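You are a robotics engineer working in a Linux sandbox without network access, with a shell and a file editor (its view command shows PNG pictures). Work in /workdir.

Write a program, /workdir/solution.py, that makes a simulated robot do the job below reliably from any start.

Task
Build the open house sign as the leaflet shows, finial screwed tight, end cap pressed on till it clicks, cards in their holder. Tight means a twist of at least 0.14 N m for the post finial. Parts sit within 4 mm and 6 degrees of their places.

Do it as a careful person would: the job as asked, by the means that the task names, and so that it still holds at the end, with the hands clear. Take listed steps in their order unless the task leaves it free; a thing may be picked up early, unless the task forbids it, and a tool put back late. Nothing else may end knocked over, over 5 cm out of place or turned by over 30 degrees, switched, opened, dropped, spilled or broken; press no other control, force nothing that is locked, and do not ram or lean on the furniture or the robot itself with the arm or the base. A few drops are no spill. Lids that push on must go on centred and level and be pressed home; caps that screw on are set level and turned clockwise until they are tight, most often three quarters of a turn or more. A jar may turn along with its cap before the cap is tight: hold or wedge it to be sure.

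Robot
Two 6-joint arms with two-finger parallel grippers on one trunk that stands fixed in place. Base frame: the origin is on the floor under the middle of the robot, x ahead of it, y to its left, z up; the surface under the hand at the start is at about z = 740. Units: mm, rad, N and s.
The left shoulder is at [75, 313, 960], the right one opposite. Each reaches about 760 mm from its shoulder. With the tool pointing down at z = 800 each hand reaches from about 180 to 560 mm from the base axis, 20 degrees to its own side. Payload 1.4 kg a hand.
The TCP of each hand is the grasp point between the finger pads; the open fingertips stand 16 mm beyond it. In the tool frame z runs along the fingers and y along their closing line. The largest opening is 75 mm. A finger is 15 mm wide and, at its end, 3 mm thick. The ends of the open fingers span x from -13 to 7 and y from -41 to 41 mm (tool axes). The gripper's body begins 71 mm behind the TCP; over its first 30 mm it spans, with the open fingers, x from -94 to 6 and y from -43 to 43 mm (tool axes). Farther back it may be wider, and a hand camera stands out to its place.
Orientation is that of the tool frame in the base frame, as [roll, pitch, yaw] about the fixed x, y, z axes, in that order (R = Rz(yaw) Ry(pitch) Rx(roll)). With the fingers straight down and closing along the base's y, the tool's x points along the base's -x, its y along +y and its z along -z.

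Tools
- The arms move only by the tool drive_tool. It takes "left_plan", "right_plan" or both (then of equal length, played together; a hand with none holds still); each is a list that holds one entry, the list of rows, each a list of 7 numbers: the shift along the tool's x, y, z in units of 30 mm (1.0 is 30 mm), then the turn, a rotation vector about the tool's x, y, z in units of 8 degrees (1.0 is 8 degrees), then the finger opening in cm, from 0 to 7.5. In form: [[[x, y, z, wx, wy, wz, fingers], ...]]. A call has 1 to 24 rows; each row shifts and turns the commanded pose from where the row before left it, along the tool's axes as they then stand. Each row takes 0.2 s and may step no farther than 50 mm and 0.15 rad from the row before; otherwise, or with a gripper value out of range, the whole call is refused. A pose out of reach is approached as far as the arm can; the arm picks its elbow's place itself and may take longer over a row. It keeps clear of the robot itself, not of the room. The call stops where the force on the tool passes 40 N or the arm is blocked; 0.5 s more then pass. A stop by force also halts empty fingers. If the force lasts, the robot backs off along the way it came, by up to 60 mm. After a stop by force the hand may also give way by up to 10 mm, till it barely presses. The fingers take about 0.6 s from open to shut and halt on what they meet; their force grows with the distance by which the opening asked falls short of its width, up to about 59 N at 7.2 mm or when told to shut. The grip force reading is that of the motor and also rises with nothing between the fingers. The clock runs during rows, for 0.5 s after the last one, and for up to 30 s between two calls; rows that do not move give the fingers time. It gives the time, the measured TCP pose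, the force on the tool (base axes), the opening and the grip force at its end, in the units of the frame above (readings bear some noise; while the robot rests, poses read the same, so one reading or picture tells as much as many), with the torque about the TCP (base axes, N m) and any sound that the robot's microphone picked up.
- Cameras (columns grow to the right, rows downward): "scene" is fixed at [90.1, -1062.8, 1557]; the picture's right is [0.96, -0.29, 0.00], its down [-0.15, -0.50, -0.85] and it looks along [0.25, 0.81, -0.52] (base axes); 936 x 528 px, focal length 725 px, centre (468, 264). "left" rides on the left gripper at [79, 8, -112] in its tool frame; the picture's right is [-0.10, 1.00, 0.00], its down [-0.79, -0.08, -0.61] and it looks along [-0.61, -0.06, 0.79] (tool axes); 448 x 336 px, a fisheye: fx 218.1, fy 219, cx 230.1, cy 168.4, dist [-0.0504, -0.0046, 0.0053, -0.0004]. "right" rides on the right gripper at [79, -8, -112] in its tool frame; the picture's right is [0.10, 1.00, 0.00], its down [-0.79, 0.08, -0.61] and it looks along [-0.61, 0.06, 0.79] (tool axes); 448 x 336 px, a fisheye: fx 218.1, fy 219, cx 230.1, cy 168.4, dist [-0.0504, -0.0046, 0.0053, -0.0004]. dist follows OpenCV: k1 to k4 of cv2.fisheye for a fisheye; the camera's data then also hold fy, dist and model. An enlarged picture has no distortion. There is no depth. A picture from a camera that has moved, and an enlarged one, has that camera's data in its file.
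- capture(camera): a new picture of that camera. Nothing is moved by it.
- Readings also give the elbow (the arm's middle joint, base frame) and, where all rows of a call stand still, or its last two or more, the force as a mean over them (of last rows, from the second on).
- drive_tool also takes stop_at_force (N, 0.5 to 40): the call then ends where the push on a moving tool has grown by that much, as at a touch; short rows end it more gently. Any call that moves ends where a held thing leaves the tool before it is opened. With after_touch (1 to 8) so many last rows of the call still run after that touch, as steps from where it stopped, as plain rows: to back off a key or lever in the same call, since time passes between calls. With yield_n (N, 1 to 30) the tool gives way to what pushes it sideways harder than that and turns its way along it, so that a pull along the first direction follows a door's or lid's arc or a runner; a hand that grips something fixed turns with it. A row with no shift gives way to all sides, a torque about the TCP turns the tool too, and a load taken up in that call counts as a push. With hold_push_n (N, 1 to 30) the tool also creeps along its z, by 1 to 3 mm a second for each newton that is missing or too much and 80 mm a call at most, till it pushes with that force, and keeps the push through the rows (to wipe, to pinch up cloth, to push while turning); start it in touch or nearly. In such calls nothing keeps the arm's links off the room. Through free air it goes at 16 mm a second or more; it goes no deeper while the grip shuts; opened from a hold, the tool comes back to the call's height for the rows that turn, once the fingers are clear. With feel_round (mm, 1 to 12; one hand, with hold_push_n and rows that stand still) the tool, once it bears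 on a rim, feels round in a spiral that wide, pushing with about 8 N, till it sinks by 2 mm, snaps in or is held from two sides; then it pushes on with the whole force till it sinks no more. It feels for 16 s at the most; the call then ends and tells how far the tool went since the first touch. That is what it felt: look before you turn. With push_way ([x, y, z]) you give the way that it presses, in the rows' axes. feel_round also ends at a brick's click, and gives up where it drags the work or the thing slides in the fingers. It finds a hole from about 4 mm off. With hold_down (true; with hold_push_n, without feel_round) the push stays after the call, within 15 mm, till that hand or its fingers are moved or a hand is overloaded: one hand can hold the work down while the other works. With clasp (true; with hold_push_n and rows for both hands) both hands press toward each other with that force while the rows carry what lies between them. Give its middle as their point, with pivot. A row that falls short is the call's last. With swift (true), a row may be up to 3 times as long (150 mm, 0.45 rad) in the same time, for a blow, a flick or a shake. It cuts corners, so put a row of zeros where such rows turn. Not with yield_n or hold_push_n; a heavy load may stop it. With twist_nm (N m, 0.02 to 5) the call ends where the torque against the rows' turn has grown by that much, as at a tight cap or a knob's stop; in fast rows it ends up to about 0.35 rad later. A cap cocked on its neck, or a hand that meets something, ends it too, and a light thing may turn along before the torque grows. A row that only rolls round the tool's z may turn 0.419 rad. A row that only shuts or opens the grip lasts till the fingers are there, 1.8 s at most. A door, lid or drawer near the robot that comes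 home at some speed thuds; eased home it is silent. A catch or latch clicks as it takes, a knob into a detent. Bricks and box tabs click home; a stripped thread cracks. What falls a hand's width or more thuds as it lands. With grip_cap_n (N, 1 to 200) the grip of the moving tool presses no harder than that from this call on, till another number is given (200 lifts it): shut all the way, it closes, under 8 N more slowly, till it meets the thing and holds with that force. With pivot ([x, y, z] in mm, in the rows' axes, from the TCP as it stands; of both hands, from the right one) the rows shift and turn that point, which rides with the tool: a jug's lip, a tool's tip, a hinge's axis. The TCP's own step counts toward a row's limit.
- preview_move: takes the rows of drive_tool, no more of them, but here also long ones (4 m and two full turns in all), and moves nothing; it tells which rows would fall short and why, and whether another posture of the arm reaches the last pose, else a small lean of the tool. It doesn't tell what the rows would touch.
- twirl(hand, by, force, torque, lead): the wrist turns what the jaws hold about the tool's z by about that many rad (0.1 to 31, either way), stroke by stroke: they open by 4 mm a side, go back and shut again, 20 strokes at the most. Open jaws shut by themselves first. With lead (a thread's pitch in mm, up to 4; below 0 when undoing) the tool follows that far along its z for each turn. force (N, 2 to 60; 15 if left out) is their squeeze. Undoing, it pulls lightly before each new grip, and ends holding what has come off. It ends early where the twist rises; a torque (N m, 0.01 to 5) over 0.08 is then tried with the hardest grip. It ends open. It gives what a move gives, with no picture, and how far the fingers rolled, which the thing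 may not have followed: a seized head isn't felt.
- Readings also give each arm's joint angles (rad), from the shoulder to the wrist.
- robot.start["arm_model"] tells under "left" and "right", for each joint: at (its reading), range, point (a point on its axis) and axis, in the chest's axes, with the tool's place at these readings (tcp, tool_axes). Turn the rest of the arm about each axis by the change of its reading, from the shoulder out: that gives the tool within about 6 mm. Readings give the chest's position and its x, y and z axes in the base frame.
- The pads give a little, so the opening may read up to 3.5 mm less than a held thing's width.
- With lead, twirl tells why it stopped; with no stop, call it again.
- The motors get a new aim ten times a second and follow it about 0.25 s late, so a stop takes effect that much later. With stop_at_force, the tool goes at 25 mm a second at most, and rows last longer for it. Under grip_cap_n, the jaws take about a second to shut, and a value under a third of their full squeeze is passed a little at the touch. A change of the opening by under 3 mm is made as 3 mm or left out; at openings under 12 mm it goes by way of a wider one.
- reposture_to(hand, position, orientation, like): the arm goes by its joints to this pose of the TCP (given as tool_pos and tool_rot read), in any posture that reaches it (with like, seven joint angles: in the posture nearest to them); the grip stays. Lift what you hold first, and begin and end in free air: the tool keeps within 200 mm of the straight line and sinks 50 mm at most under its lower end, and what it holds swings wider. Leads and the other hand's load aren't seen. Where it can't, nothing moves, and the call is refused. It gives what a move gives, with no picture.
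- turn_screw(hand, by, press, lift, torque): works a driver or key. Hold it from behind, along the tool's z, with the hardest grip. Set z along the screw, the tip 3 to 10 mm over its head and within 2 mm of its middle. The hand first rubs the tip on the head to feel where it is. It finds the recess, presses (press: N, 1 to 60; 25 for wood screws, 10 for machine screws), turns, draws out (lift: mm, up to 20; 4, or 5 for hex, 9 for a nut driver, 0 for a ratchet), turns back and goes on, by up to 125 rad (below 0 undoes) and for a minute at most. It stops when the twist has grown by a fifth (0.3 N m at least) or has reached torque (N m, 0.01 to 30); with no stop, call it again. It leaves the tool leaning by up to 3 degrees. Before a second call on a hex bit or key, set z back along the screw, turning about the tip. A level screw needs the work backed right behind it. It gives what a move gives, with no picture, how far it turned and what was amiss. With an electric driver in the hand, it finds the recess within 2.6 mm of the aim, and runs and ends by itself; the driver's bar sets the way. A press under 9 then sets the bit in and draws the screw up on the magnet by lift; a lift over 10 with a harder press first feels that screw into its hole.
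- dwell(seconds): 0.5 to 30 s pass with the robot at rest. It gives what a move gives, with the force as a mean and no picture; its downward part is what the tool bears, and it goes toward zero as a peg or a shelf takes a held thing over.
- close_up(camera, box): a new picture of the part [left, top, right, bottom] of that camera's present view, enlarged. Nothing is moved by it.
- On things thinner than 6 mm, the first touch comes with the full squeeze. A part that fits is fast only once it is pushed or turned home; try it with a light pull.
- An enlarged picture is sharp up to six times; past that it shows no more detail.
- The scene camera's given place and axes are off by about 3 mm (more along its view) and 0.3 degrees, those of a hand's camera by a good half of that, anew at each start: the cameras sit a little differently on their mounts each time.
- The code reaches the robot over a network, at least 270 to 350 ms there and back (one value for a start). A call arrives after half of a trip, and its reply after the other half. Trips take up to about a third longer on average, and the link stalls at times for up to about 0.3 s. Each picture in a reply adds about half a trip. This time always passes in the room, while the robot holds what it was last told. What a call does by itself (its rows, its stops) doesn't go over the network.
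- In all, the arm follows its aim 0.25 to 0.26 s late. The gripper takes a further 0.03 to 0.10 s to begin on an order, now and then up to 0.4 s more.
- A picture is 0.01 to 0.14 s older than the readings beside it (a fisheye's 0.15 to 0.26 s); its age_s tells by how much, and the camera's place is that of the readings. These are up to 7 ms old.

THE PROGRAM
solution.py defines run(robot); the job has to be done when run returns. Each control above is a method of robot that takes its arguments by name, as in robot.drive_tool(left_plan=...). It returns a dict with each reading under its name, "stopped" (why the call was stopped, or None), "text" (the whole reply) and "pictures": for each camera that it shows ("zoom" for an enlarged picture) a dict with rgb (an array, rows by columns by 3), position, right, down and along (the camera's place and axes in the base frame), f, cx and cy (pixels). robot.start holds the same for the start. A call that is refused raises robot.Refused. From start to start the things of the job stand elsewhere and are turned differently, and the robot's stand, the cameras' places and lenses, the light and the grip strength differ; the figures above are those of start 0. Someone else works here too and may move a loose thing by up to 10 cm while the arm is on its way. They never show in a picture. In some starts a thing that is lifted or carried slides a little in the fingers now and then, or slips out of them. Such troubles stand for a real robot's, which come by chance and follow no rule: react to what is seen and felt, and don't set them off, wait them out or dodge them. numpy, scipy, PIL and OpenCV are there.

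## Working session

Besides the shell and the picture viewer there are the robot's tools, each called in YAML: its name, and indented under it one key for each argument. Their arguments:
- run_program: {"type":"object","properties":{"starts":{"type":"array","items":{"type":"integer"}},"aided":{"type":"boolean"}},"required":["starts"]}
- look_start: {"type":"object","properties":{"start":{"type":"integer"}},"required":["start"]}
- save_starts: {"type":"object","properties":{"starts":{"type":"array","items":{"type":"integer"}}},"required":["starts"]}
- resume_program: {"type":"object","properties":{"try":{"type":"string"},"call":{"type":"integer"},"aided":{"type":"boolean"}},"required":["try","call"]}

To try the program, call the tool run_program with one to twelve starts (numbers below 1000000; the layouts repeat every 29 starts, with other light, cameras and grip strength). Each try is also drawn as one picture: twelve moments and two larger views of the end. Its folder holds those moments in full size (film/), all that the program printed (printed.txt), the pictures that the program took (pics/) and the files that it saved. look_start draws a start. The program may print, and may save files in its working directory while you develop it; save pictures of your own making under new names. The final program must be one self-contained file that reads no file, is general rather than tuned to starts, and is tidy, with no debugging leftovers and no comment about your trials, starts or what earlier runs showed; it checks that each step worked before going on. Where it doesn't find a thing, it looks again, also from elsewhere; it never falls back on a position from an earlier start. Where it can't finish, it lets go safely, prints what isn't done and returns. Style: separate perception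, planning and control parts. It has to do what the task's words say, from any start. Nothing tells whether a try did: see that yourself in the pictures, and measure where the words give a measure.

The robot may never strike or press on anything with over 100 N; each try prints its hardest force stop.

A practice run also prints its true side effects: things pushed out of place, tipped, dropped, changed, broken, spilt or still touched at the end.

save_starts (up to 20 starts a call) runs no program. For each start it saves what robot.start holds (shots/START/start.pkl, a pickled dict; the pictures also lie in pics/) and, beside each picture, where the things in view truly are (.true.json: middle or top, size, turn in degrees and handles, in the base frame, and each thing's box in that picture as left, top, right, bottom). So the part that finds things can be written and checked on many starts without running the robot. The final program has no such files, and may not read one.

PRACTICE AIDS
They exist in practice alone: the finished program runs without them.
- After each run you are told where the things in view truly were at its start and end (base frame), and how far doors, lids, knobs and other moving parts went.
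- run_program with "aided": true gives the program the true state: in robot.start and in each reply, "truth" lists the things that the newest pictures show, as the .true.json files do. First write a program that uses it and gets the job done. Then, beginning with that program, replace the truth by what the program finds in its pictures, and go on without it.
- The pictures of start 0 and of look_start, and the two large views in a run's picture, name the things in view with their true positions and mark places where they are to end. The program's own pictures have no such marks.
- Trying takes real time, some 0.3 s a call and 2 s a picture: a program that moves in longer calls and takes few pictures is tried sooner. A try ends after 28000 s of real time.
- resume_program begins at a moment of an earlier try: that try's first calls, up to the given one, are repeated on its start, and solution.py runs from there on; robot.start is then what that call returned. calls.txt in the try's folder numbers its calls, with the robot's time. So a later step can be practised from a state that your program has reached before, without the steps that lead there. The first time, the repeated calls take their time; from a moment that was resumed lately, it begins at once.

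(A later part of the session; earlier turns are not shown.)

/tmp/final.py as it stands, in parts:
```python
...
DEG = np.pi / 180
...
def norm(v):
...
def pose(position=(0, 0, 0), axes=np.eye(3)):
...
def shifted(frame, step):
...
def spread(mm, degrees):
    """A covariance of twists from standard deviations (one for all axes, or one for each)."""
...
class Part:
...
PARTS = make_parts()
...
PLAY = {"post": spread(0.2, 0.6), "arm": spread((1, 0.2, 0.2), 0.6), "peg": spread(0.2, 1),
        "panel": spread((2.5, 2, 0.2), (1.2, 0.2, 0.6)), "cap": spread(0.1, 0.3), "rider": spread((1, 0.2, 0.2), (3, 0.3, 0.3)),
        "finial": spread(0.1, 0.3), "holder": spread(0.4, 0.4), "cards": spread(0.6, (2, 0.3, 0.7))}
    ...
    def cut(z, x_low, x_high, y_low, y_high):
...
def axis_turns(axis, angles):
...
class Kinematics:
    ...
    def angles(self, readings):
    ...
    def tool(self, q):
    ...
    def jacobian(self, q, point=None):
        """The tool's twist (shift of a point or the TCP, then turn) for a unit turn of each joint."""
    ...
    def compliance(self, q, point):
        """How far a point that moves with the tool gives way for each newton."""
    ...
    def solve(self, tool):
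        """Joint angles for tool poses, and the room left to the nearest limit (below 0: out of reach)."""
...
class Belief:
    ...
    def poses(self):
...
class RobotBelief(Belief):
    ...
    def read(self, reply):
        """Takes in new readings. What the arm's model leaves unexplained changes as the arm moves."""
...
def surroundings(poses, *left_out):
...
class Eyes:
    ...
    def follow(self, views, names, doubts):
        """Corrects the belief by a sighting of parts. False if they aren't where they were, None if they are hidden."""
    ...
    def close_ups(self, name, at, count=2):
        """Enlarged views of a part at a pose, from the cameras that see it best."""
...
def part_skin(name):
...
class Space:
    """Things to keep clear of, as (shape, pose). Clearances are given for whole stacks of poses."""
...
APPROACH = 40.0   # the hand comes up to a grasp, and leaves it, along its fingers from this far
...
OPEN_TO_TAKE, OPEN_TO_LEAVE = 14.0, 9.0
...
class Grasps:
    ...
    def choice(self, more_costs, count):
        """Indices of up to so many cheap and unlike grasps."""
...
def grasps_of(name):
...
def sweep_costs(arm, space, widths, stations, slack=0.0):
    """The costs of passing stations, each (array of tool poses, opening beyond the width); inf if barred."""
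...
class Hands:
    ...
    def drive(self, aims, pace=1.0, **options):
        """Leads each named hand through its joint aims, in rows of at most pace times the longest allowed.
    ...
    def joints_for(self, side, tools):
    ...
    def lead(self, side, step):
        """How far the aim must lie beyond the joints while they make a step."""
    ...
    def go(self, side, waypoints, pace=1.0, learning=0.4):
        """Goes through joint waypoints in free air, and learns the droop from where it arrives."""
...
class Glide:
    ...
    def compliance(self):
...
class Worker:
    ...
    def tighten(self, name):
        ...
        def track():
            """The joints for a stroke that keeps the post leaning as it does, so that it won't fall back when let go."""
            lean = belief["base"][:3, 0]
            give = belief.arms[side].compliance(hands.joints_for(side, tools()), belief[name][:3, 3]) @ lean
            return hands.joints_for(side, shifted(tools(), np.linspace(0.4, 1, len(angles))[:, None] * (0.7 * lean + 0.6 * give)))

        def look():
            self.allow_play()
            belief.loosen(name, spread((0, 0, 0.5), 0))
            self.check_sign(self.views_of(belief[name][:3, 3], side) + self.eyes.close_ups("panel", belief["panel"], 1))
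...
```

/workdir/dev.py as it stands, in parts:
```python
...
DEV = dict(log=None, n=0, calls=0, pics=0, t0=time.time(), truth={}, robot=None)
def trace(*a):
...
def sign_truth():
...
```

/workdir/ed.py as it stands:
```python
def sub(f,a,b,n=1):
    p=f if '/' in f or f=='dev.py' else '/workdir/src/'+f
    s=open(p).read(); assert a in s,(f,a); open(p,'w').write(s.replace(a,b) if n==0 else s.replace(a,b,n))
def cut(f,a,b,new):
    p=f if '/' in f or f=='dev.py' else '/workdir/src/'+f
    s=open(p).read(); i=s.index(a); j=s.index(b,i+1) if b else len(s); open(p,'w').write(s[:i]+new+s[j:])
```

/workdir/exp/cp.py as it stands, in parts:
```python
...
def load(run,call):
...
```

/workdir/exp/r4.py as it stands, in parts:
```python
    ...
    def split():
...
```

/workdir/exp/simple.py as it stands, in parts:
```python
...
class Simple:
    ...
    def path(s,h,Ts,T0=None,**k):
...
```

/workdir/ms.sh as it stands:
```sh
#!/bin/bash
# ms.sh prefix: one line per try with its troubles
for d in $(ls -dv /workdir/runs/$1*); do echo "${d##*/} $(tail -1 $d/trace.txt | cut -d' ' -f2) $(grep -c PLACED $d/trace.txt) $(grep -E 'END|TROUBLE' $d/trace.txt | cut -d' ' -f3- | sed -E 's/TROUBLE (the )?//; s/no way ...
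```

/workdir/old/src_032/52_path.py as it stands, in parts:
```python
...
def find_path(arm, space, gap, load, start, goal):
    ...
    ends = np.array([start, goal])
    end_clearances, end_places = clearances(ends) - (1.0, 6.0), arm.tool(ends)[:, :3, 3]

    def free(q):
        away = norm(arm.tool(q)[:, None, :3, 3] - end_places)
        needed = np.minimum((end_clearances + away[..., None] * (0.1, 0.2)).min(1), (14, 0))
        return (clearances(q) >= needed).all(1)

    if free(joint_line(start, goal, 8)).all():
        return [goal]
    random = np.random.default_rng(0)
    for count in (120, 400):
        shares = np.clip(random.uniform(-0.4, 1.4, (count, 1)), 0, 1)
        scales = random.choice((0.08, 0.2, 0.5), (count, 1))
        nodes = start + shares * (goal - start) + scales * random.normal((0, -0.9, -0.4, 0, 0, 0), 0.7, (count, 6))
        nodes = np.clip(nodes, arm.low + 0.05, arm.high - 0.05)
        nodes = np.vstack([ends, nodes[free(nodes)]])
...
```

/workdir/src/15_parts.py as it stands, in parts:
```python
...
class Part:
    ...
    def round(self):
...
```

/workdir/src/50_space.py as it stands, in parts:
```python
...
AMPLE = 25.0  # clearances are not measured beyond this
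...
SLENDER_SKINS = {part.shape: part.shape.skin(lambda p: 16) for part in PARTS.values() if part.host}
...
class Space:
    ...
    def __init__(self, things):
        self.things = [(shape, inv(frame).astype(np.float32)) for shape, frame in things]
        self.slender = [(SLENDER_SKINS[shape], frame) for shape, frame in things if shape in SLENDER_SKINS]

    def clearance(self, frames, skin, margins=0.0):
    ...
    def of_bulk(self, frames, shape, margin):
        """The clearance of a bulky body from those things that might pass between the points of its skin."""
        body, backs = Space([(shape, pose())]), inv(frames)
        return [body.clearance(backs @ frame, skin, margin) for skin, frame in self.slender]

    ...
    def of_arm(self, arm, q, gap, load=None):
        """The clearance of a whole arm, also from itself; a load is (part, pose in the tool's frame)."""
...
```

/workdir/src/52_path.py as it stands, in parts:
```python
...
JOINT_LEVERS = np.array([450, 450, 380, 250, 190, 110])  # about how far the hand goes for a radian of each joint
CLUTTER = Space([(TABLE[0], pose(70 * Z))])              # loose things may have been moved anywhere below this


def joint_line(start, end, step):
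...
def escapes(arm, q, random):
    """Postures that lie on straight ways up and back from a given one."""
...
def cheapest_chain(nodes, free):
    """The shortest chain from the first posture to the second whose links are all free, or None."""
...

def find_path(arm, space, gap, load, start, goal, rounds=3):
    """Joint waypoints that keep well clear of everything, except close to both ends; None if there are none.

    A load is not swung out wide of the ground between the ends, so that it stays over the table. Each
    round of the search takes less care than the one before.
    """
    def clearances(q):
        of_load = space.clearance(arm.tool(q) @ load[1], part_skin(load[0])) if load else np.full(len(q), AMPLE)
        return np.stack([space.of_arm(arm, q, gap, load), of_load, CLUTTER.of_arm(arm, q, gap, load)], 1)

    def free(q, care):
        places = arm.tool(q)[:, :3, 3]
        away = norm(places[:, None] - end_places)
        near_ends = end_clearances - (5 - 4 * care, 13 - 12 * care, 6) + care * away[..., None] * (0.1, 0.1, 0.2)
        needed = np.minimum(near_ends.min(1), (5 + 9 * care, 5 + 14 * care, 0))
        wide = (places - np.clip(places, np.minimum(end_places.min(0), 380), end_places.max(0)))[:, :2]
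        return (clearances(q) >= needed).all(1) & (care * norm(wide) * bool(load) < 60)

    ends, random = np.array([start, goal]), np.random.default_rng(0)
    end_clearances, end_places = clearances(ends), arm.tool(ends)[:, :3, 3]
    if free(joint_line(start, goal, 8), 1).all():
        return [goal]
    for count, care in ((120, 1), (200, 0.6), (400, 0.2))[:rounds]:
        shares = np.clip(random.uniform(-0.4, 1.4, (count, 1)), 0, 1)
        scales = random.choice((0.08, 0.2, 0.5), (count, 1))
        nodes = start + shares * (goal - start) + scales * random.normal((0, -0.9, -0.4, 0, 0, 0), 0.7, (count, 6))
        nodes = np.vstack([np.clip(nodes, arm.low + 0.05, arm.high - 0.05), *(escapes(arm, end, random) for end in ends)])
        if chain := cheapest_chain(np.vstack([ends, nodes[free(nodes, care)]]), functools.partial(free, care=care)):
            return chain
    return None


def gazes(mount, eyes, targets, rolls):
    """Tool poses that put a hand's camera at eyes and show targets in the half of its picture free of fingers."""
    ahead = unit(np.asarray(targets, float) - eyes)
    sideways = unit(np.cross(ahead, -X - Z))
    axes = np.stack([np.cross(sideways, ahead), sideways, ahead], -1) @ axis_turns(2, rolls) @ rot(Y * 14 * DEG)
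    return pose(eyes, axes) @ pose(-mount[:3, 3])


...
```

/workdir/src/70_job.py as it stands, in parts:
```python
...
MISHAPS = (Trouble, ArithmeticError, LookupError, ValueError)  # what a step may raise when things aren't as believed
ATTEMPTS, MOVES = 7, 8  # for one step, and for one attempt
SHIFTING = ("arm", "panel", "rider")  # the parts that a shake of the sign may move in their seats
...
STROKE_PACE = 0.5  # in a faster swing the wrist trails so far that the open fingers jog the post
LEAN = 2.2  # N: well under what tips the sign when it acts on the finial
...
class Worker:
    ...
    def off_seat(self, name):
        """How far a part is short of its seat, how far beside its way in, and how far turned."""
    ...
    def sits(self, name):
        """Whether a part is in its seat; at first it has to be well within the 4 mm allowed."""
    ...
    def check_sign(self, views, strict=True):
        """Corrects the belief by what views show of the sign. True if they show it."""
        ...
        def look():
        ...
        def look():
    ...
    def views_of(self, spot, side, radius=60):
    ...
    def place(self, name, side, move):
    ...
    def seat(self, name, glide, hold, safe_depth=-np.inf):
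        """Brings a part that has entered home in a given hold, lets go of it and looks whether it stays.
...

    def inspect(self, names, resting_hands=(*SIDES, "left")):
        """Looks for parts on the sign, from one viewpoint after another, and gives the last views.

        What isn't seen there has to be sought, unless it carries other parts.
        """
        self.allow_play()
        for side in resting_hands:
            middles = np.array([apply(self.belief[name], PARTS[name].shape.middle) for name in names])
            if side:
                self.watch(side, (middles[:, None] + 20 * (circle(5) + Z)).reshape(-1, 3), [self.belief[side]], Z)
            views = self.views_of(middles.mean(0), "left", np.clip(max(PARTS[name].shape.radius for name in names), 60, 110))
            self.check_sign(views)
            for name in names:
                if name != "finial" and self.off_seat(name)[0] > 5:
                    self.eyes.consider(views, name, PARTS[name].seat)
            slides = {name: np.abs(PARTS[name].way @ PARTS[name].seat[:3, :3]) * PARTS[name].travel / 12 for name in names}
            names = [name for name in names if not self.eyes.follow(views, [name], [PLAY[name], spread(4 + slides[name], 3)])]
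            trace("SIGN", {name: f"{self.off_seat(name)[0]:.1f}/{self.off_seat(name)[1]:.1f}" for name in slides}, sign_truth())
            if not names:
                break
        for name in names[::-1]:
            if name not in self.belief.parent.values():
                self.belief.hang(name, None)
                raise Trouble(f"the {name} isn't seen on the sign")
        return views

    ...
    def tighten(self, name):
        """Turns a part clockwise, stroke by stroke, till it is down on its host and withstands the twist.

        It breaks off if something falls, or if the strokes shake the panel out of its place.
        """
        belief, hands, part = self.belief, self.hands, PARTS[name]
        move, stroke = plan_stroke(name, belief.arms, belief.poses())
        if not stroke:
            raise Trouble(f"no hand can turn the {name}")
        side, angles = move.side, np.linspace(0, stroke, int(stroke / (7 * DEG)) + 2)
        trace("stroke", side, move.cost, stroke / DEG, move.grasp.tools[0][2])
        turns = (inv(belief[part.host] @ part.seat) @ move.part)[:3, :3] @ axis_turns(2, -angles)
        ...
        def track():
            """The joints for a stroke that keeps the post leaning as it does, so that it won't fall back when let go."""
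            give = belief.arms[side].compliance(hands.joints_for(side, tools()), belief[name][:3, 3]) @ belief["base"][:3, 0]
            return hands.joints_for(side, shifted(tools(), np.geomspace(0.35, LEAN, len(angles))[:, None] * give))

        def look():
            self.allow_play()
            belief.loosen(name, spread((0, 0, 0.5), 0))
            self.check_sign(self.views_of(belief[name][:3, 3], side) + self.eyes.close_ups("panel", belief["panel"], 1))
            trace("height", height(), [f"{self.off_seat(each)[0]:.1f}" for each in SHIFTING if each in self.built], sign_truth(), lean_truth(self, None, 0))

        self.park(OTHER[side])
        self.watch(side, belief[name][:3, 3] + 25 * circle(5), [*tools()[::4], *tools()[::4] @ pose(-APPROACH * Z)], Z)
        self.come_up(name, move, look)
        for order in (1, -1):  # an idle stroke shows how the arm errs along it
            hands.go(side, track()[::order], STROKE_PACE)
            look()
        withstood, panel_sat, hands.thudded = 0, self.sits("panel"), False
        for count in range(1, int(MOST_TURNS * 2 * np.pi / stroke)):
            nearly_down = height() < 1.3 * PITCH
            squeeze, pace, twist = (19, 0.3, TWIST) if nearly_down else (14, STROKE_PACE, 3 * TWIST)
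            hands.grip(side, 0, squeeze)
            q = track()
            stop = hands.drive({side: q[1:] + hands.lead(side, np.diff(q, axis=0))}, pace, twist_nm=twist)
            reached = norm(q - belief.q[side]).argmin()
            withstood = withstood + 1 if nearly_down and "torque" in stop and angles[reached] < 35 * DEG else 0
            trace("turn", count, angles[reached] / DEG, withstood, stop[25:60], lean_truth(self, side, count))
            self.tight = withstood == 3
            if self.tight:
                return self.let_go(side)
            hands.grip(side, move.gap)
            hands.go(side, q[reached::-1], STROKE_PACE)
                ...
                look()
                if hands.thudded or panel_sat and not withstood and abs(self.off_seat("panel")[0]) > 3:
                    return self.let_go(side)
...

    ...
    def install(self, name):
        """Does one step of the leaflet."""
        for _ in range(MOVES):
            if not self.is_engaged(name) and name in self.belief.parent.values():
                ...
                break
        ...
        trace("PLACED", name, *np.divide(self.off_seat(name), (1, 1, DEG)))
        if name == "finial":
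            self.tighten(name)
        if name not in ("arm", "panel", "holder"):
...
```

```bash
cd /workdir && python3 exp/shake.py '05[0-5]' | sort -k8,8 | awk '{print $1,$2,$3,$5,$7,$8,$9, $(NF-6),$(NF-5),$(NF-4),$(NF-3),$(NF-2),$(NF-1),$NF}' | cut -c1-100; grep -n "^def plan_stroke" -A42 src/55_grasp.py
```

```text
050_31 L2 left 100.0 -0. -0. 9.] 27 ar 2.0 pa 1.0 ri 1.5
050_71 L13 left 100.0 -0. -0. 9.] 27 ar 1.1 pa 1.0 ri 2.0
051_100 L13 left 100.0 -0. -0. 9.] 26 ar 3.0 pa 3.0 ri 1.0
051_35 L6 left 100.0 -0. -0. 9.] 27 ar 3.0 pa 3.0 ri 2.0
051_56 L27 left 110.0 -0. -0. 9.] 24 ar 1.7 pa 1.7 ri 1.2
052_76 L18 left 100.0 -0. -0. 9.] 27 ar 2.1 pa 2.2 ri 1.9
052_93 L6 left 100.0 -0. -0. 9.] 27 ar 1.0 pa 1.0 ri 2.0
054_56 L27 left 110.0 -0. -0. 9.] 3 ar 4.1 pa 3.1 ri 2.5
054_56 L27 left 110.0 -0. -0. 9.] 21 ar 1.5 pa 1.9 ri 2.2
055_201 L27 left 110.0 -0. -0. 9.] 18 ar 0.9 pa 2.2 ri 1.0
055_204 L1 left 110.0 -0. -0. 9.] 25 ar 1.0 pa 0.0 ri 3.0
055_205 L2 left 100.0 -0. -0. 9.] 27 ar 0.9 pa 1.9 ri 1.9
055_209 L6 left 100.0 -0. -0. 9.] 27 ar 1.0 pa 1.0 ri 1.0
050_47 L18 left 100.0 -0. -0.17 9. 9 ar 1.3 pa 0.9 ri 1.3
050_47 L18 left 110.0 -0. -0.17 9. 17 ar 2.2 pa 0.9 ri 1.7
050_48 L19 left 100.0 -0. -0.17 9. 27 ar 1.8 pa 1.0 ri 1.2
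050_79 L21 left 100.0 -0. -0.17 9. 26 ar 0.8 pa 1.3 ri 0.5
052_125 L9 left 100.0 -0. -0.17 9. 29 ar 1.3 pa 1.1 ri 2.1
052_154 L9 left 100.0 0. -0.17 9. 26 ar 1.5 pa 2.2 ri 2.9
052_74 L16 left 100.0 -0. -0.17 9. 4 ar 0.2 pa 1.0 ri 1.1
052_77 L19 left 100.0 -0. -0.17 9. 27 ar 1.4 pa 1.1 ri 1.2
052_80 L22 left 100.0 0. -0.17 9. 27 ar 1.1 pa 2.2 ri 2.2
052_96 L9 left 100.0 -0. -0.17 9. 28 ar 1.5 pa 1.1 ri 1.8
054_125 L9 left 100.0 -0. -0.17 9. 27 ar 1.2 pa 1.1 ri 1.1
054_38 L9 left 100.0 -0. -0.17 9. 27 ar 0.2 pa 1.1 ri 3.1
054_47 L18 left 100.0 -0. -0.17 9. 27 ar 1.3 pa 1.4 ri 1.3
054_48 L19 left 100.0 -0. -0.17 9. 3 ar 3.4 pa 5.1 ri 0.9
054_48 L19 left 100.0 -0. -0.17 9. 24 ar 1.6 pa 2.2 ri 2.3
054_51 L22 left 100.0 -0. -0.17 9. 27 ar 1.7 pa 0.9 ri 1.3
054_96 L9 left 100.0 -0. -0.17 9. 27 ar 1.2 pa 1.1 ri 1.1
055_201 L27 left 100.0 -0. -0.17 9. 8 ar 0.7 pa 1.0 ri 0.3
055_203 L0 left 100.0 -0. -0.17 9. 18 ar 1.0 pa 1.0 ri -
050_55 L26 left 100.0 0. -0.34 9. 29 ar 1.0 pa 1.0 ri 2.0
050_72 L14 left 100.0 -0. -0.34 9. 28 ar 1.0 pa 1.0 ri 2.0
050_81 L23 left 100.0 -0. -0.34 9. 27 ar 1.0 pa 1.0 ri 2.0
051_34 L5 left 100.0 -0. -0.34 9. 28 ar 2.2 pa 1.1 ri 2.1
051_37 L8 left 100.0 -0. -0.34 9. 29 ar 0.0 pa 1.0 ri 2.0
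051_57 L28 left 100.0 -0. -0.34 9. 25 ar 0.0 pa 1.0 ri 2.0
052_103 L16 left 100.0 -0. -0.34 9. 28 ar 1.2 pa 2.1 ri 2.0
052_74 L16 left 100.0 -0. -0.34 9. 3 ar 0.2 pa 5.0 ri 4.0
052_74 L16 left 100.0 -0. -0.34 9. 21 ar 3.2 pa 5.0 ri 3.1
052_84 L26 left 100.0 -0. -0.34 9. 28 ar 1.0 pa 1.0 ri 1.0
052_86 L28 left 100.0 -0. -0.34 9. 21 ar 1.0 pa 1.0 ri 1.0
054_103 L16 left 100.0 -0. -0.34 9. 27 ar 1.2 pa 1.0 ri 2.0
054_74 L16 left 100.0 -0. -0.34 9. 27 ar 1.2 pa 1.1 ri 2.1
055_200 L26 left 100.0 -0. -0.34 9. 28 ar 1.0 pa 1.0 ri 1.0
055_202 L28 left 100.0 -0. -0.34 9. 27 ar 3.0 pa 1.0 ri 2.0
055_203 L0 left 100.0 -0. -0.34 9. ar 3.0 pa 2.0 ri 1.0 THUD
055_208 L5 left 100.0 -0. -0.34 9. 27 ar 1.2 pa 1.1 ri 2.0
050_32 L3 left 110.0 -0. -0.5 9. 3 ar 1.0 pa 3.0 ri 2.0
050_32 L3 left 110.0 -0. -0.5 9. 19 ar 1.0 pa 2.0 ri 2.0
050_44 L15 left 120.0 -0. -0.5 9. 20 ar 1.0 pa 1.0 ri 1.0
050_53 L24 left 110.0 -0. -0.5 9. 22 ar 2.0 pa 2.0 ri 2.0
050_75 L17 left 110.0 -0. -0.5 9. 24 ar 1.0 pa 2.0 ri 2.0
051_33 L4 left 110.0 -0. -0.5 9. 22 ar 1.0 pa 1.0 ri 1.0
051_36 L7 left 120.0 -0. -0.5 9. 19 ar 1.0 pa 2.0 ri 1.0
051_69 L11 left 110.0 -0. -0.5 9. 24 ar 1.0 pa 2.0 ri 2.0
051_82 L24 left 110.0 -0. -0.5 9. 22 ar 1.0 pa 2.0 ri 3.0
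052_78 L20 left 120.0 -0. -0.5 9. 21 ar 4.0 pa 4.0 ri 2.0
052_86 L28 left 110.0 -0. -0.5 9. 3 ar 3.0 pa 5.0 ri 1.0
054_42 L13 right 110.0 -0. -0.5 9. 28 ar 1.9 pa 2.0 ri 1.1
054_44 L15 left 120.0 -0. -0.5 9. 19 ar 1.0 pa 2.0 ri 2.0
055_206 L3 left 110.0 -0. -0.5 9. 24 ar 1.0 pa 2.0 ri 2.0
055_207 L4 left 110.0 -0. -0.5 9. 3 ar 3.0 pa 4.0 ri 1.0
055_207 L4 left 110.0 -0. -0.5 9. 19 ar 1.0 pa 3.0 ri 2.0
055_210 L7 left 110.0 -0. -0.5 9. 22 ar 1.0 pa 3.0 ri 1.0
055_211 L8 left 110.0 -0. -0.5 9. 25 ar 1.0 pa 1.0 ri 2.0
051_30 L1 left 110.0 0. 0. 9.] 26 ar 1.0 pa 0.0 ri 1.0
150:def plan_stroke(name, arms, poses):
151-    """The grasp from which a hand can turn an upright round part farthest clockwise, and that angle."""
152-    grasps, step, best = grasps_of(name), 10 * DEG, (Move("take", np.inf), 0.0)
153-    grasps = grasps[grasps.costs < 1.5]
154-    parts = poses[name] @ pose(axes=axis_turns(2, -step * np.arange(36)))
155-    tools = parts[:, None] @ grasps.tools
156-    for side, arm in arms.items():
157-        stations = [(tools @ pose(-back * Z), OPEN_TO_TAKE) for back in (0, APPROACH)]
158-        costs, q = sweep_costs(arm, Space(surroundings(poses, name)), grasps.widths, stations), arm.solve(tools)[0]
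159-        costs[np.abs(q - np.roll(q, 1, 0)).max(-1) > 0.4] = np.inf
160-        for count in range(1, 16):
161-            costs = np.maximum(costs, np.roll(costs, -1, 0))
162-            total = costs + 2 * grasps.costs + 40 / count
163-            at, k = np.unravel_index(total.argmin(), total.shape)
164-            if total[at, k] < best[0].cost:
165-                best = Move("take", total[at, k], parts[at], side, grasps[k], grasps.widths[k] + OPEN_TO_TAKE), count * step
166-    return best
167-
168-
169-class Routes:
170-    """The ways by which the hands can bring one part to its seat, among things at given poses."""
171-
172-    CHANGE_COST = 6.0
173-    TRIED = 40
174-
175-    def __init__(self, name, arms, poses, crowd=(), slack=0.0):
176-        """The part is not set down among the crowd; slack is taken off the usual margins."""
177-        self.name, self.part, self.arms, self.poses, self.slack = name, PARTS[name], arms, poses, slack
178-        self.space = Space(surroundings(poses, name))
179-        self.neighbours = Space([thing for thing in (*surroundings(poses, name), *crowd) if thing is not TABLE])
180-        self.onward = functools.cache(self.onward)
181-        self.depots = functools.cache(self.depots)
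182-
183-    def among(self, poses):
184-        """The like routes, with things at other poses."""
185-        return Routes(self.name, self.arms, poses, slack=self.slack)
186-
187-    def inland(self, spots):
188-        """How far spots are from the table's open edges."""
189-        x, y, _ = apply(inv(self.poses["bench"]), spots).T
190-        return np.minimum(TABLE_FRONT + y, TABLE_END - np.abs(x))
191-
192-    def taking(self, side, grasps, parts, slack=0.0):
```

```bash
cd /workdir && cat > exp/t13.py <<'E'
import sys,time; sys.path.insert(0,'/workdir/exp')
from cp import *
os.chdir('/tmp')
for run in ('057_start227','057_start232','057_start235','056_start214','056_start218','056_start223','056_start220','057_start229','057_start226','057_start230','057_start228','057_start224'):
    L=open(f'/workdir/runs/{run}/trace.txt').read().split('\n')
    c=[int(l.split()[0]) for l in L if 'checkpoint finial place' in l][0]
    w=load(run,c); B=w.belief; name='finial'; poses=B.poses()
    grasps, step = grasps_of(name), 10 * DEG
    grasps = grasps[grasps.costs < 1.5]
    parts = poses[name] @ pose(axes=axis_turns(2, -step * np.arange(36)))
    tools = parts[:, None] @ grasps.tools; out=[]
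    for side, arm in B.arms.items():
        stations = [(tools @ pose(-back * Z), OPEN_TO_TAKE) for back in (0, APPROACH)]
        costs, q = sweep_costs(arm, Space(surroundings(poses, name)), grasps.widths, stations), arm.solve(tools)[0]
        costs[np.abs(q - np.roll(q, 1, 0)).max(-1) > 0.4] = np.inf; best={}
        for count in range(1, 16):
            costs = np.maximum(costs, np.roll(costs, -1, 0))
            total = costs + 2 * grasps.costs + 40 / count
            for k in range(len(grasps.costs)):
                t=round(float(np.degrees(np.arcsin(-grasps.tools[k][2,2])))); v=total[:,k].min()
                if v<best.get(t,(99,))[0]: best[t]=(v,count)
        out.append(side[0]+' '+' '.join(f'{t}:{v:.1f}/{n}' for t,(v,n) in sorted(best.items()) if v<9))
    print(run[-3:],B['finial'][:2,3].round(),' | '.join(out))
print(np.unique(np.round(np.degrees(np.arcsin(-grasps.tools[:,2,2])))), grasps.tools[0])
E
python3 exp/t13.py
```

```text
227 [489.  53.] l 0:4.8/9 10:4.6/10 20:4.3/10 30:4.2/11 40:4.4/12 50:5.6/10 60:7.0/8 | r 0:7.7/7 10:5.6/8 20:5.7/8 30:6.3/7 40:6.7/7
232 [496.  56.] l 0:4.7/10 10:4.5/10 20:4.3/10 30:4.3/11 40:4.5/11 50:5.4/10 60:7.6/8 | r 0:7.8/6 10:5.5/8 20:5.5/8 30:6.4/7 40:6.3/8 50:8.8/7
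235 [492.  58.] l 0:4.8/10 10:4.8/9 20:4.3/10 30:4.3/11 40:4.4/12 50:5.2/11 60:6.8/8 | r 0:8.0/8 10:5.8/8 20:5.5/8 30:6.3/7 40:6.0/8 50:7.1/8
214 [538. 104.] l 0:4.5/10 10:4.8/9 20:4.4/10 30:4.3/11 40:4.7/11 50:6.2/10 | r 0:8.0/7 10:6.2/7 20:7.0/6 30:8.8/5
218 [491. 108.] l 0:4.8/9 10:4.6/10 20:4.3/10 30:4.0/12 40:4.6/11 50:5.4/11 60:6.5/9 | r 0:7.9/8 10:6.1/7 20:6.1/7 30:7.3/6 40:7.7/6
223 [491. 108.] l 0:5.0/9 10:4.8/9 20:4.4/10 30:4.0/12 40:4.3/13 50:5.0/12 60:5.5/11 70:8.8/9 | r 0:8.0/8 10:6.1/7 20:6.2/7 30:7.3/6 40:7.8/6
220 [497.  52.] l 0:4.6/10 10:4.4/10 20:4.3/10 30:4.3/11 40:4.6/12 50:5.5/10 60:8.0/8 | r 0:8.0/7 10:5.6/8 20:5.6/8 30:6.4/7 40:6.4/8 50:8.1/8
229 [492.   6.] l 0:4.7/10 10:4.7/10 20:4.3/10 30:4.4/11 40:4.9/11 50:6.3/9 | r 0:7.6/6 10:5.5/8 20:5.4/8 30:5.8/8 40:5.8/9 50:6.1/9
226 [544.  58.] l 0:4.6/10 10:4.4/10 20:4.3/10 30:4.6/10 40:4.9/10 50:6.8/8 | r 0:7.6/6 10:5.5/8 20:6.0/7 30:6.9/7 40:8.2/7
230 [ 510. -112.] l -10:6.0/10 0:4.3/11 10:4.5/10 20:5.0/9 30:6.7/7 | r 0:8.4/8 10:6.2/7 20:5.5/8 30:5.6/8 40:5.5/9 50:5.6/11 60:6.8/8
228 [482. -95.] l 0:4.4/10 10:4.6/9 20:4.7/9 30:5.1/9 40:6.7/7 | r 0:7.1/6 10:5.1/9 20:4.8/9 30:4.6/10 40:4.9/10 50:5.1/12 60:5.8/10
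224 [ 505. -104.] l -10:7.9/9 0:4.4/10 10:4.3/10 20:4.9/9 30:5.8/8 40:8.3/6 | r 0:8.6/7 10:6.7/7 20:6.1/7 30:6.0/8 40:5.9/9 50:5.0/12 60:5.9/10
[-90. -80. -70. -60. -50. -40. -30. -20. -10.  -0.  10.  20.  30.  40.  50.  60.  70.  80.  90.] [[-1.  0.  0.  0.]
 [ 0.  1.  0.  0.]
 [ 0.  0. -1.  9.]
 [ 0.  0.  0.  1.]]
```

```bash
cd /workdir && grep -h " turn " runs/057_*/trace.txt | grep LEAN | sed 's/.*\] //' | awk '{print $1}' | sort | uniq -c; grep -E " turn | height " runs/057_start232/trace.txt | head -9 | cut -c1-140;  grep -E " turn | height " runs/057_start230/trace.txt | head -36 | cut -c1-140
```

```text
      2 857.0
    148 858.0
608 1481s height 6.18 ['0.2', '-0.8', '0.1'] true po+1.0 ar+0.0 pa-1.2 ri+0.5z929 LEAN [ 3.  2. 11.] 858.0
617 1489s height 6.23 ['0.2', '-0.6', '0.1'] true po+1.0 ar+0.0 pa-1.2 ri+0.5z929 LEAN [ 3.  2. 11.] 858.0
627 1502s height 6.15 ['-0.1', '-0.6', '0.1'] true po+1.0 ar+0.0 pa-1.2 ri+0.5z929 LEAN [ 3.  3. 11.] 858.0
634 1512s height 6.21 ['0.2', '-0.7', '0.1'] true po+1.0 ar+0.0 pa-1.2 ri+0.5z929 LEAN [ 3.  3. 11.] 858.0
638 1530s turn 1 110.0 0  LEAN [ 2.  2. 11.] 858.0 po+1.0 ar+0.0 pa-1.2 ri-0.5z930
645 1556s turn 2 110.0 0  LEAN [ 1.  2. 11.] 858.0 po+1.0 ar-1.0 pa-0.2 ri+0.5z930
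652 1580s turn 3 110.0 0  LEAN [ 0.  2. 10.] 858.0 po+0.0 ar-1.0 pa-0.2 ri+0.5z931
660 1592s height 5.34 ['2.6', '-6.0', '0.0'] true po+1.0 ar+3.0 pa-7.2 ri-1.5z929 LEAN [ 3.  0. 10.] 858.0
716 1688s height 5.3 ['2.4', '0.4', '-0.1'] true po+1.0 ar+3.0 pa-0.2 ri-1.5z929 LEAN [ 3.  1. 10.] 858.0
854 2224s height 5.91 ['0.7', '6.9', '-0.4'] true po+0.2 ar+0.7 pa+6.3 ri+2.5z929 LEAN [ 2.1 -0.1 11. ] 858.0
862 2230s height 5.88 ['1.1', '6.6', '-0.3'] true po+0.2 ar+0.7 pa+6.3 ri+2.5z929 LEAN [ 2.1 -0.1 11. ] 858.0
870 2240s height 5.98 ['0.7', '6.6', '-0.3'] true po+0.2 ar+0.7 pa+6.3 ri+2.5z929 LEAN [ 2.1 -0.1 11. ] 858.0
877 2249s height 6.13 ['0.9', '6.7', '-0.2'] true po+0.2 ar+0.7 pa+6.3 ri+2.5z929 LEAN [ 2.1 -0.1 11. ] 858.0
881 2266s turn 1 110.0 0  LEAN [-0.5 -2.  11. ] 858.0 po-0.8 ar+0.1 pa+7.2 ri+1.5z930
888 2289s turn 2 110.0 0  LEAN [ 2.1 -0.1 11. ] 858.0 po+0.2 ar+3.9 pa-2.6 ri+2.2z929
895 2316s turn 3 110.0 0  LEAN [ 1.8  0.8 10. ] 858.0 po+0.9 ar+2.9 pa-2.3 ri+2.5z929
903 2330s height 5.05 ['3.5', '7.3', '-0.1'] true po+0.2 ar+3.9 pa-3.5 ri+1.5z929 LEAN [ 1.4 -1.4 10. ] 858.0
907 2347s turn 4 110.0 0  LEAN [ 2.1 -0.1 10. ] 858.0 po+0.2 ar+3.9 pa-2.6 ri+1.5z929
914 2378s turn 5 110.0 0  LEAN [ 2.1 -0.1 10. ] 858.0 po+0.2 ar+3.9 pa-3.5 ri+1.5z929
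921 2407s turn 6 110.0 0  LEAN [ 2.1 -0.1  9. ] 858.0 po+0.9 ar+3.2 pa-3.5 ri+1.5z929
929 2422s height 4.07 ['3.5', '7.3', '-0.1'] true po+0.2 ar+3.2 pa-2.6 ri+1.5z929 LEAN [ 1.4 -1.4  9. ] 858.0
933 2440s turn 7 110.0 0  LEAN [ 1.4 -1.4  9. ] 858.0 po+0.2 ar+3.2 pa-2.6 ri+1.5z929
940 2470s turn 8 110.0 0  LEAN [ 2.1 -0.1  9. ] 858.0 po+0.2 ar+4.2 pa-3.5 ri+0.6z929
947 2501s turn 9 110.0 0  LEAN [ 1.4 -1.4  8. ] 858.0 po+0.2 ar+3.5 pa-2.6 ri+1.5z929
955 2517s height 3.13 ['3.7', '6.8', '0.0'] true po+0.2 ar+3.5 pa-2.6 ri+1.5z929 LEAN [ 1.7 -2.4  9. ] 858.0
959 2538s turn 10 110.0 0  LEAN [ 1.4 -1.4  8. ] 858.0 po+0.2 ar+3.5 pa-2.6 ri+1.5z929
966 2568s turn 11 110.0 0  LEAN [ 2.4 -1.1  8. ] 858.0 po+0.2 ar+3.2 pa-2.3 ri+1.5z929
973 2599s turn 12 110.0 0  LEAN [ 1.4 -1.4  8. ] 858.0 po+0.2 ar+3.2 pa-2.3 ri+1.5z929
981 2614s height 2.28 ['3.9', '6.7', '0.1'] true po+0.2 ar+3.5 pa-2.6 ri+1.5z929 LEAN [ 1.7 -2.4  8. ] 858.0
984 2634s turn 13 110.0 0  
990 2660s turn 14 110.0 0  
996 2685s turn 15 110.0 0  
1004 2698s height 1.36 ['3.6', '6.2', '0.1'] true po+0.2 ar+3.5 pa-3.5 ri+0.3z929 LEAN [ 1.4 -1.4  7. ] 858.0
1007 2716s turn 16 110.0 0  
1014 2748s turn 17 110.0 0  
1021 2783s turn 18 110.0 0  
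1029 2797s height 0.56 ['3.8', '6.1', '0.2'] true po+0.5 ar+3.2 pa-3.5 ri+0.6z929 LEAN [ 1.7 -2.4  6. ] 858.0
1033 2823s turn 19 110.0 0  
1040 2861s turn 20 110.0 0  
1046 2880s turn 21 6.88 1 nd): the torque grew by the amount  
1053 2888s height 0.0 ['4.0', '6.1', '0.3'] true po+0.2 ar+3.5 pa-3.5 ri+0.6z929 LEAN [ 1.7 -2.4  5. ] 858.0
1056 2896s turn 22 6.88 2 nd): the torque grew by the amount  
1061 2905s turn 23 6.88 3 nd): the torque grew by the amount  
```

```bash
cd /workdir && grep -n "find_path" src/*.py && cat > /tmp/e.py <<'E'
import sys; sys.path.insert(0,'/workdir')
from ed import *
f='src/52_path.py'
sub(f,'''    A load is not swung out wide of the ground between the ends, so that it stays over the table. Each
    round of the search takes less care than the one before.
''','''    A load is not swung out wide of the ground between the ends, so that it stays over the table. As the
    arm sags and a load may slide down, parts are passed over with headroom. Each round of the search
    takes less care than the one before.
''')
sub(f,'''        return np.stack([space.of_arm(arm, q, gap, load), of_load, CLUTTER.of_arm(arm, q, gap, load)], 1)

    def free(q, care):''','''        return np.stack([of_load, *(each.of_arm(arm, q, gap, load) for each in (space, CLUTTER, raised))], 1)

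    def free(q, care=1.0, headroom=HEADROOM):''')
sub(f,'''        near_ends = end_clearances - (5 - 4 * care, 13 - 12 * care, 6) + care * away[..., None] * (0.1, 0.1, 0.2)
        needed = np.minimum(near_ends.min(1), (5 + 9 * care, 5 + 14 * care, 0))
''','''        near_ends = end_clearances - (13 - 12 * care, 5 - 4 * care, 6, 8) + care * away[..., None] * (0.1, 0.1, 0.2, 0.15)
        needed = np.minimum(near_ends.min(1), (5 + 14 * care, 5 + 9 * care, 0, headroom - AMPLE))
''')
sub(f,'''    end_clearances, end_places =''','''    raised = Space([(shape, shifted(frame, AMPLE * Z)) for shape, frame in space.slender])
    end_clearances, end_places =''')
sub(f,'''    if free(joint_line(start, goal, 8), 1).all():''','''    if free(joint_line(start, goal, 8)).all():''')
sub(f,'''    for count, care in ((120, 1), (200, 0.6), (400, 0.2))[:rounds]:
''','''    for count, care, headroom in ((120, 1, HEADROOM), (120, 1, -np.inf), (200, 0.6, -np.inf), (400, 0.2, -np.inf))[rounds]:
        is_free = functools.partial(free, care=care, headroom=headroom)
''')
sub(f,'''nodes[free(nodes, care)]]), functools.partial(free, care=care)):''','''nodes[is_free(nodes)]]), is_free):''')
sub(f,'rounds=3','rounds=slice(None)')
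f='src/50_space.py'
sub(f,'''[(SLENDER_SKINS[shape], frame) for shape, frame in things if shape in SLENDER_SKINS]''','''[(shape, frame) for shape, frame in things if shape in SLENDER_SKINS]''')
sub(f,'''[body.clearance(backs @ frame, skin, margin) for skin, frame in self.slender]''','''[body.clearance(backs @ frame, SLENDER_SKINS[thing], margin) for thing, frame in self.slender]''')
E
python3 /tmp/e.py; grep -n "slender" src/*.py exp/*.py dev.py | cut -c1-120; grep -n "find_path" -B12 -A6 src/55_grasp.py
```

```text
src/52_path.py:55:def find_path(arm, space, gap, load, start, goal, rounds=3):
src/55_grasp.py:299:                if not at_hand or find_path(taker, Space(things), WIDEST, None, PARKED[OTHER[side]], q[1], 2):
src/70_job.py:79:        if path := find_path(arm, space, gap, load, belief.q[side], goal):
src/50_space.py:35:        self.slender = [(shape, frame) for shape, frame in things if shape in SLENDER_SKINS]
src/50_space.py:57:        return [body.clearance(backs @ frame, SLENDER_SKINS[thing], margin) for thing, frame in self.
src/52_path.py:75:    raised = Space([(shape, shifted(frame, AMPLE * Z)) for shape, frame in space.slender])
287-
288-        If the meeting is at hand, the taker's whole way to it is looked for.
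289-        """
290-        giver, taker = self.arms[side], self.arms[OTHER[side]]
291-        for at in np.argsort(costs.min(1, initial=np.inf))[:16 if at_hand else 6]:
292-            if not np.isfinite(costs[at]).any():
293-                break
294-            k = costs[at].argmin()
295-            bodies = giver.bodies(giver.solve(parts[at] @ grasp.tools[0])[0], grasp.widths[0])
296-            q = taker.solve(parts[at] @ takers.tools[k] @ pose(np.outer((0, -APPROACH), Z)))[0]
297-            if min(*Space(bodies).of_limbs(taker.frames(q)), *Space(bodies[:len(LIMBS)]).of_arm(taker, q, WIDEST)) > 12:
298-                things = bodies + surroundings({**self.poses, self.name: parts[at]})
299:                if not at_hand or find_path(taker, Space(things), WIDEST, None, PARKED[OTHER[side]], q[1], 2):
300-                    return Move("hand over", costs[at, k] + self.CHANGE_COST, parts[at], OTHER[side], takers[k],
301-                                min(takers.widths[k] + OPEN_TO_TAKE, WIDEST))
302-        return Move("hand over", np.inf)
303-
304-    def free_poses(self, lying):
305-        """Slides and turns of a pose to the roomiest spots of the table, and the room there."""
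```

```bash
cd /workdir && cat > /tmp/e.py <<'E'
import sys; sys.path.insert(0,'/workdir')
from ed import *
f='src/52_path.py'
cut(f,'def find_path','def gazes','''def find_path(arm, space, gap, load, start, goal, searches=SEARCHES):
    """Joint waypoints that keep well clear of everything, except close to both ends; None if there are none.

    A load is not swung out wide of the ground between the ends, so that it stays over the table. As the
    arm sags and a load may slide down, parts are passed over with headroom. Each search takes less care
    than the one before.
    """
    def clearances(q, headroom):
        ample = np.full(len(q), AMPLE)
        return np.stack([space.of_arm(arm, q, gap, load),
                         space.clearance(arm.tool(q) @ load[1], part_skin(load[0])) if load else ample,
                         CLUTTER.of_arm(arm, q, gap, load),
                         raised.of_arm(arm, q, gap, load) if headroom else ample], 1)

    def free(q, care=1.0, headroom=True):
        places = arm.tool(q)[:, :3, 3]
        away = norm(places[:, None] - end_places)
        near_ends = end_clearances - (5 - 4 * care, 13 - 12 * care, 6, 8) + care * away[..., None] * (0.1, 0.1, 0.2, 0.15)
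        needed = np.minimum(near_ends.min(1), (5 + 9 * care, 5 + 14 * care, 0, 19 if load else 10))
        wide = (places - np.clip(places, np.minimum(end_places.min(0), 380), end_places.max(0)))[:, :2]
        return (clearances(q, headroom) >= needed).all(1) & (care * norm(wide) * bool(load) < 60)

    ends, random = np.array([start, goal]), np.random.default_rng(0)
    raised = Space([(shape, shifted(frame, AMPLE * Z)) for shape, frame in space.slender])
    end_clearances, end_places = clearances(ends, True), arm.tool(ends)[:, :3, 3]
    if free(joint_line(start, goal, 8)).all():
        return [goal]
    for count, care, headroom in searches:
        is_free = functools.partial(free, care=care, headroom=headroom)
        shares = np.clip(random.uniform(-0.4, 1.4, (count, 1)), 0, 1)
        scales = random.choice((0.08, 0.2, 0.5), (count, 1))
        nodes = start + shares * (goal - start) + scales * random.normal((0, -0.9, -0.4, 0, 0, 0), 0.7, (count, 6))
        nodes = np.vstack([np.clip(nodes, arm.low + 0.05, arm.high - 0.05), *(escapes(arm, end, random) for end in ends)])
        if chain := cheapest_chain(np.vstack([ends, nodes[is_free(nodes)]]), is_free):
            if not headroom and searches is SEARCHES: trace("PATH", care, load and load[0])
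            return chain
    return None


''')
sub(f,'''below this
''','''below this
SEARCHES = ((120, 1.0, True), (120, 1.0, False), (200, 0.6, False), (400, 0.2, False))  # postures tried, care, headroom
''')
sub('src/55_grasp.py','q[1], 2):','q[1], SEARCHES[1:3]):')
sub('src/55_grasp.py','''            total = costs + 2 * grasps.costs + 40 / count''','''            total = costs + 2 * grasps.costs + 3 * grasps.tools[:, 2, 2] ** 2 + 40 / count''')
sub('src/55_grasp.py','''    """The grasp from which a hand can turn an upright round part farthest clockwise, and that angle."""''','''    """A grasp from which a hand can turn an upright round part far clockwise, and that angle; a level hand rocks it least."""''')
f='src/70_job.py'
sub(f,'''        It breaks off if something falls, or if the strokes shake the panel out of its place.''','''        It breaks off if something falls, or if the strokes shake the panel or the rider out of its place.''')
sub(f,'''            give = belief.arms[side].compliance(hands.joints_for(side, tools()), belief[name][:3, 3]) @ belief["base"][:3, 0]
            return hands.joints_for(side, shifted(tools(), np.geomspace(0.35, LEAN, len(angles))[:, None] * give))
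''','''            lean = belief["base"][:3, 0]
            give = belief.arms[side].compliance(hands.joints_for(side, tools()), belief[name][:3, 3]) @ lean
            return hands.joints_for(side, shifted(tools(), np.geomspace(0.13, 1, len(angles))[:, None] * (lean + LEAN * give)))

        def in_place():
            return {each for each in ("panel", "rider") if each in self.built and abs(self.off_seat(each)[0]) < 3}
''')
sub(f,'''            self.check_sign(self.views_of(belief[name][:3, 3], side) + self.eyes.close_ups("panel", belief["panel"], 1))
''','''            views = self.views_of(belief[name][:3, 3], side) + self.eyes.close_ups("panel", belief["panel"], 1)
            self.check_sign(views)
            for each in sorted(in_place()):
                self.is_seen_on_sign(each, views)
''')
sub(f,'''        for order in (1, -1):  # an idle stroke shows how the arm errs along it
            hands.go(side, track()[::order], STROKE_PACE)
            look()
        withstood, panel_sat, hands.thudded = 0, self.sits("panel"), False
''','''        hands.go(side, track(), STROKE_PACE)  # an idle stroke shows how the arm errs along it
        end_lag = hands.aim[side] - belief.q[side]
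        look()
        hands.go(side, track()[::-1], STROKE_PACE)
        look()
        withstood, were_in_place, hands.thudded = 0, in_place(), False
''')
sub(f,'''            stop = hands.drive({side: q[1:] + hands.lead(side, np.diff(q, axis=0))}, pace, twist_nm=twist)
''','''            leads = hands.lead(side, np.diff(q, axis=0))
            stop = hands.drive({side: q[1:] + leads + np.outer(angles[1:] / stroke, end_lag - leads[-1])}, pace, twist_nm=twist)
            trace("lag", hands.drawn[side].jacobian(q[-1])[:3] @ (end_lag - leads[-1]) @ belief["base"][:3, :3], hands.drawn[side].jacobian(q[-1])[:3] @ (q[-1] - belief.q[side]) @ belief["base"][:3, :3])
''')
sub(f,'''panel_sat and not withstood and abs(self.off_seat("panel")[0]) > 3:''','''not withstood and were_in_place - in_place():''')
sub(f,'''            slides = {name: np.abs(PARTS[name].way @ PARTS[name].seat[:3, :3]) * PARTS[name].travel / 12 for name in names}
            names = [name for name in names if not self.eyes.follow(views, [name], [PLAY[name], spread(4 + slides[name], 3)])]
            trace("SIGN", {name: f"{self.off_seat(name)[0]:.1f}/{self.off_seat(name)[1]:.1f}" for name in slides}, sign_truth())
''','''            DEV["sought"] = names
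            names = [name for name in names if not self.is_seen_on_sign(name, views)]
            trace("SIGN", {name: f"{self.off_seat(name)[0]:.1f}/{self.off_seat(name)[1]:.1f}" for name in DEV["sought"]}, sign_truth())
''')
sub(f,'''    def inspect(self, names''','''    def is_seen_on_sign(self, name, views):
        part = PARTS[name]
        slide = np.abs(part.way @ part.seat[:3, :3]) * part.travel / 12
        return self.eyes.follow(views, [name], [PLAY[name], spread(4 + slide, 3)])

    def inspect(self, names''')
sub(f,'''        """Does one step of the leaflet."""
        for _ in range(MOVES):''','''        """Does one step of the leaflet. The finial takes two calls, as setting it on may shake other parts loose."""
        for moves in range(MOVES):''')
sub(f,'''        if name == "finial":
            self.tighten(name)''','''        if name == "finial" and not moves:
            self.tighten(name)''')
sub(f,'ATTEMPTS, MOVES = 7, 8','ATTEMPTS, MOVES = 8, 8')
E
python3 /tmp/e.py; cat final.py; cat mocks.sh; cat go.sh
```

```text
"""Builds the final solution.py from src/, without the development lines."""
import glob,re,ast,sys
s=''.join(open(f).read().rstrip('\n')+'\n\n\n' for f in sorted(glob.glob('/workdir/src/*.py'))).rstrip('\n')+'\n'
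s=''.join(l for l in s.splitlines(True) if not re.search(r'^\s*(trace|trace_fit|checkpoint)\(|: trace\(|DEV\.',l))
ast.parse(s)
assert not re.search(r'trace|checkpoint|truth|DEV',s)
open(sys.argv[1] if len(sys.argv)>1 else '/workdir/solution.py','w').write(s)
print(len(s.splitlines()),'lines; longest',max(map(len,s.splitlines())))
#!/bin/bash
# mocks.sh layouts...   (uses a private copy of the build)
cd /workdir; mkdir -p /tmp/mk; { cat src/*.py dev.py; echo "CP=None;TODO=STEPS;ATTEMPTS=${AT:-2}"; cat exp/r1.py; } > /tmp/mk/solution.py
printf '%s\n' "$@" | OMP_NUM_THREADS=1 OPENBLAS_NUM_THREADS=1 SOL=/tmp/mk xargs -P2 -I{} sh -c "python3 exp/mock.py {} $PARTS > /tmp/mk/{}.log 2>&1"
#!/bin/bash
# go.sh [checkpoint] [todo...]
cd /workdir; cp=${1:-}; shift
{ [ -n "$cp" ] && [ "$cp" != - ] && echo "CP='/workdir/runs/$cp.pkl'" || echo "CP=None"; [ -n "$1" ] && echo "TODO='$*'.split()" || echo "TODO=STEPS"; } > exp/cfg.py
./mk.sh exp/cfg.py exp/r1.py
```

```bash
cd /workdir && sed -i 's/DEV\["sought"\] = names/DEV.update(sought=names)/' src/70_job.py && ./go.sh - && python3 exp/t12.py 2>&1 | cut -c1-100 | awk 'NR>26 && NR%3==0' && time PARTS="" ./mocks.sh 0 27; W=330 ./ms.sh mock0; W=330 ./ms.sh mock27; grep -c PATH runs/mock0/trace.txt runs/mock27/trace.txt; grep PATH runs/mock0/trace.txt runs/mock27/trace.txt
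```

```text
l 24 [ 0.35 -0.35 -0.1   1.35 -0.    0.01] [ 284.  382. 1153.] 25 0.18
r 2 [-0.39  1.01 -0.65  1.06 -0.    0.61] [ 526. -462.  826.] 25 0.20
r 5 [-0.37  0.9  -0.69  1.05 -0.02  0.48] [ 546. -470.  888.] 25 0.18
r 8 [-0.35  0.79 -0.72  1.03 -0.04  0.35] [ 559. -474.  954.] 25 0.16
r 11 [-0.33  0.68 -0.76  1.02 -0.05  0.22] [ 564. -475. 1023.] 25 0.14
r 14 [-0.32  0.57 -0.8   1.   -0.07  0.09] [ 561. -473. 1094.] 25 0.12
r 17 [-0.3   0.46 -0.83  0.99 -0.09 -0.05] [ 547. -468. 1166.] 25 0.10
r 20 [-0.28  0.36 -0.87  0.97 -0.11 -0.18] [ 524. -461. 1237.] 25 0.08
r 23 [-0.17  0.37 -0.79  1.04 -0.08 -0.22] [ 534. -404. 1189.] 25 0.12
r 1 [-0.09  0.38 -0.75  1.07 -0.07 -0.24] [ 534. -367. 1162.] 25 0.15
r 4 [ 0.02  0.39 -0.67  1.13 -0.05 -0.28] [ 526. -313. 1125.] 25 0.19
r 7 [ 0.13  0.4  -0.6   1.18 -0.04 -0.32] [ 508. -262. 1091.] 25 0.23
r 10 [ 0.24  0.4  -0.53  1.24 -0.02 -0.36] [ 481. -215. 1059.] 25 0.28
r 13 [ 0.36  0.41 -0.46  1.29 -0.01 -0.4 ] [ 447. -176. 1032.] 25 0.24
r 16 [ 0.47  0.42 -0.38  1.35  0.01 -0.44] [ 407. -143. 1008.] 25 0.19
r 19 [ 0.58  0.43 -0.31  1.4   0.03 -0.48] [ 365. -119.  988.] 25 0.13
r 22 [ 0.61  0.45 -0.13  1.23  0.03 -0.5 ] [ 359. -112.  935.] 25 0.30
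CALL 0.0
r 3 [ 0.59  0.5   0.26  0.79  0.02 -0.52] [ 346. -131.  824.] 18 0.74
r 6 [ 0.58  0.52  0.41  0.62  0.02 -0.53] [ 330. -145.  785.] 25 0.92
mock0 103s 10 END undone [] true |
mock27 236s 10 END undone [] true |
runs/mock0/trace.txt:1
runs/mock27/trace.txt:1
runs/mock0/trace.txt:368 98s PATH 0.6 holder
runs/mock27/trace.txt:368 214s PATH 0.6 None
real	3m56.955s
user	5m20.703s
sys	0m12.323s
```

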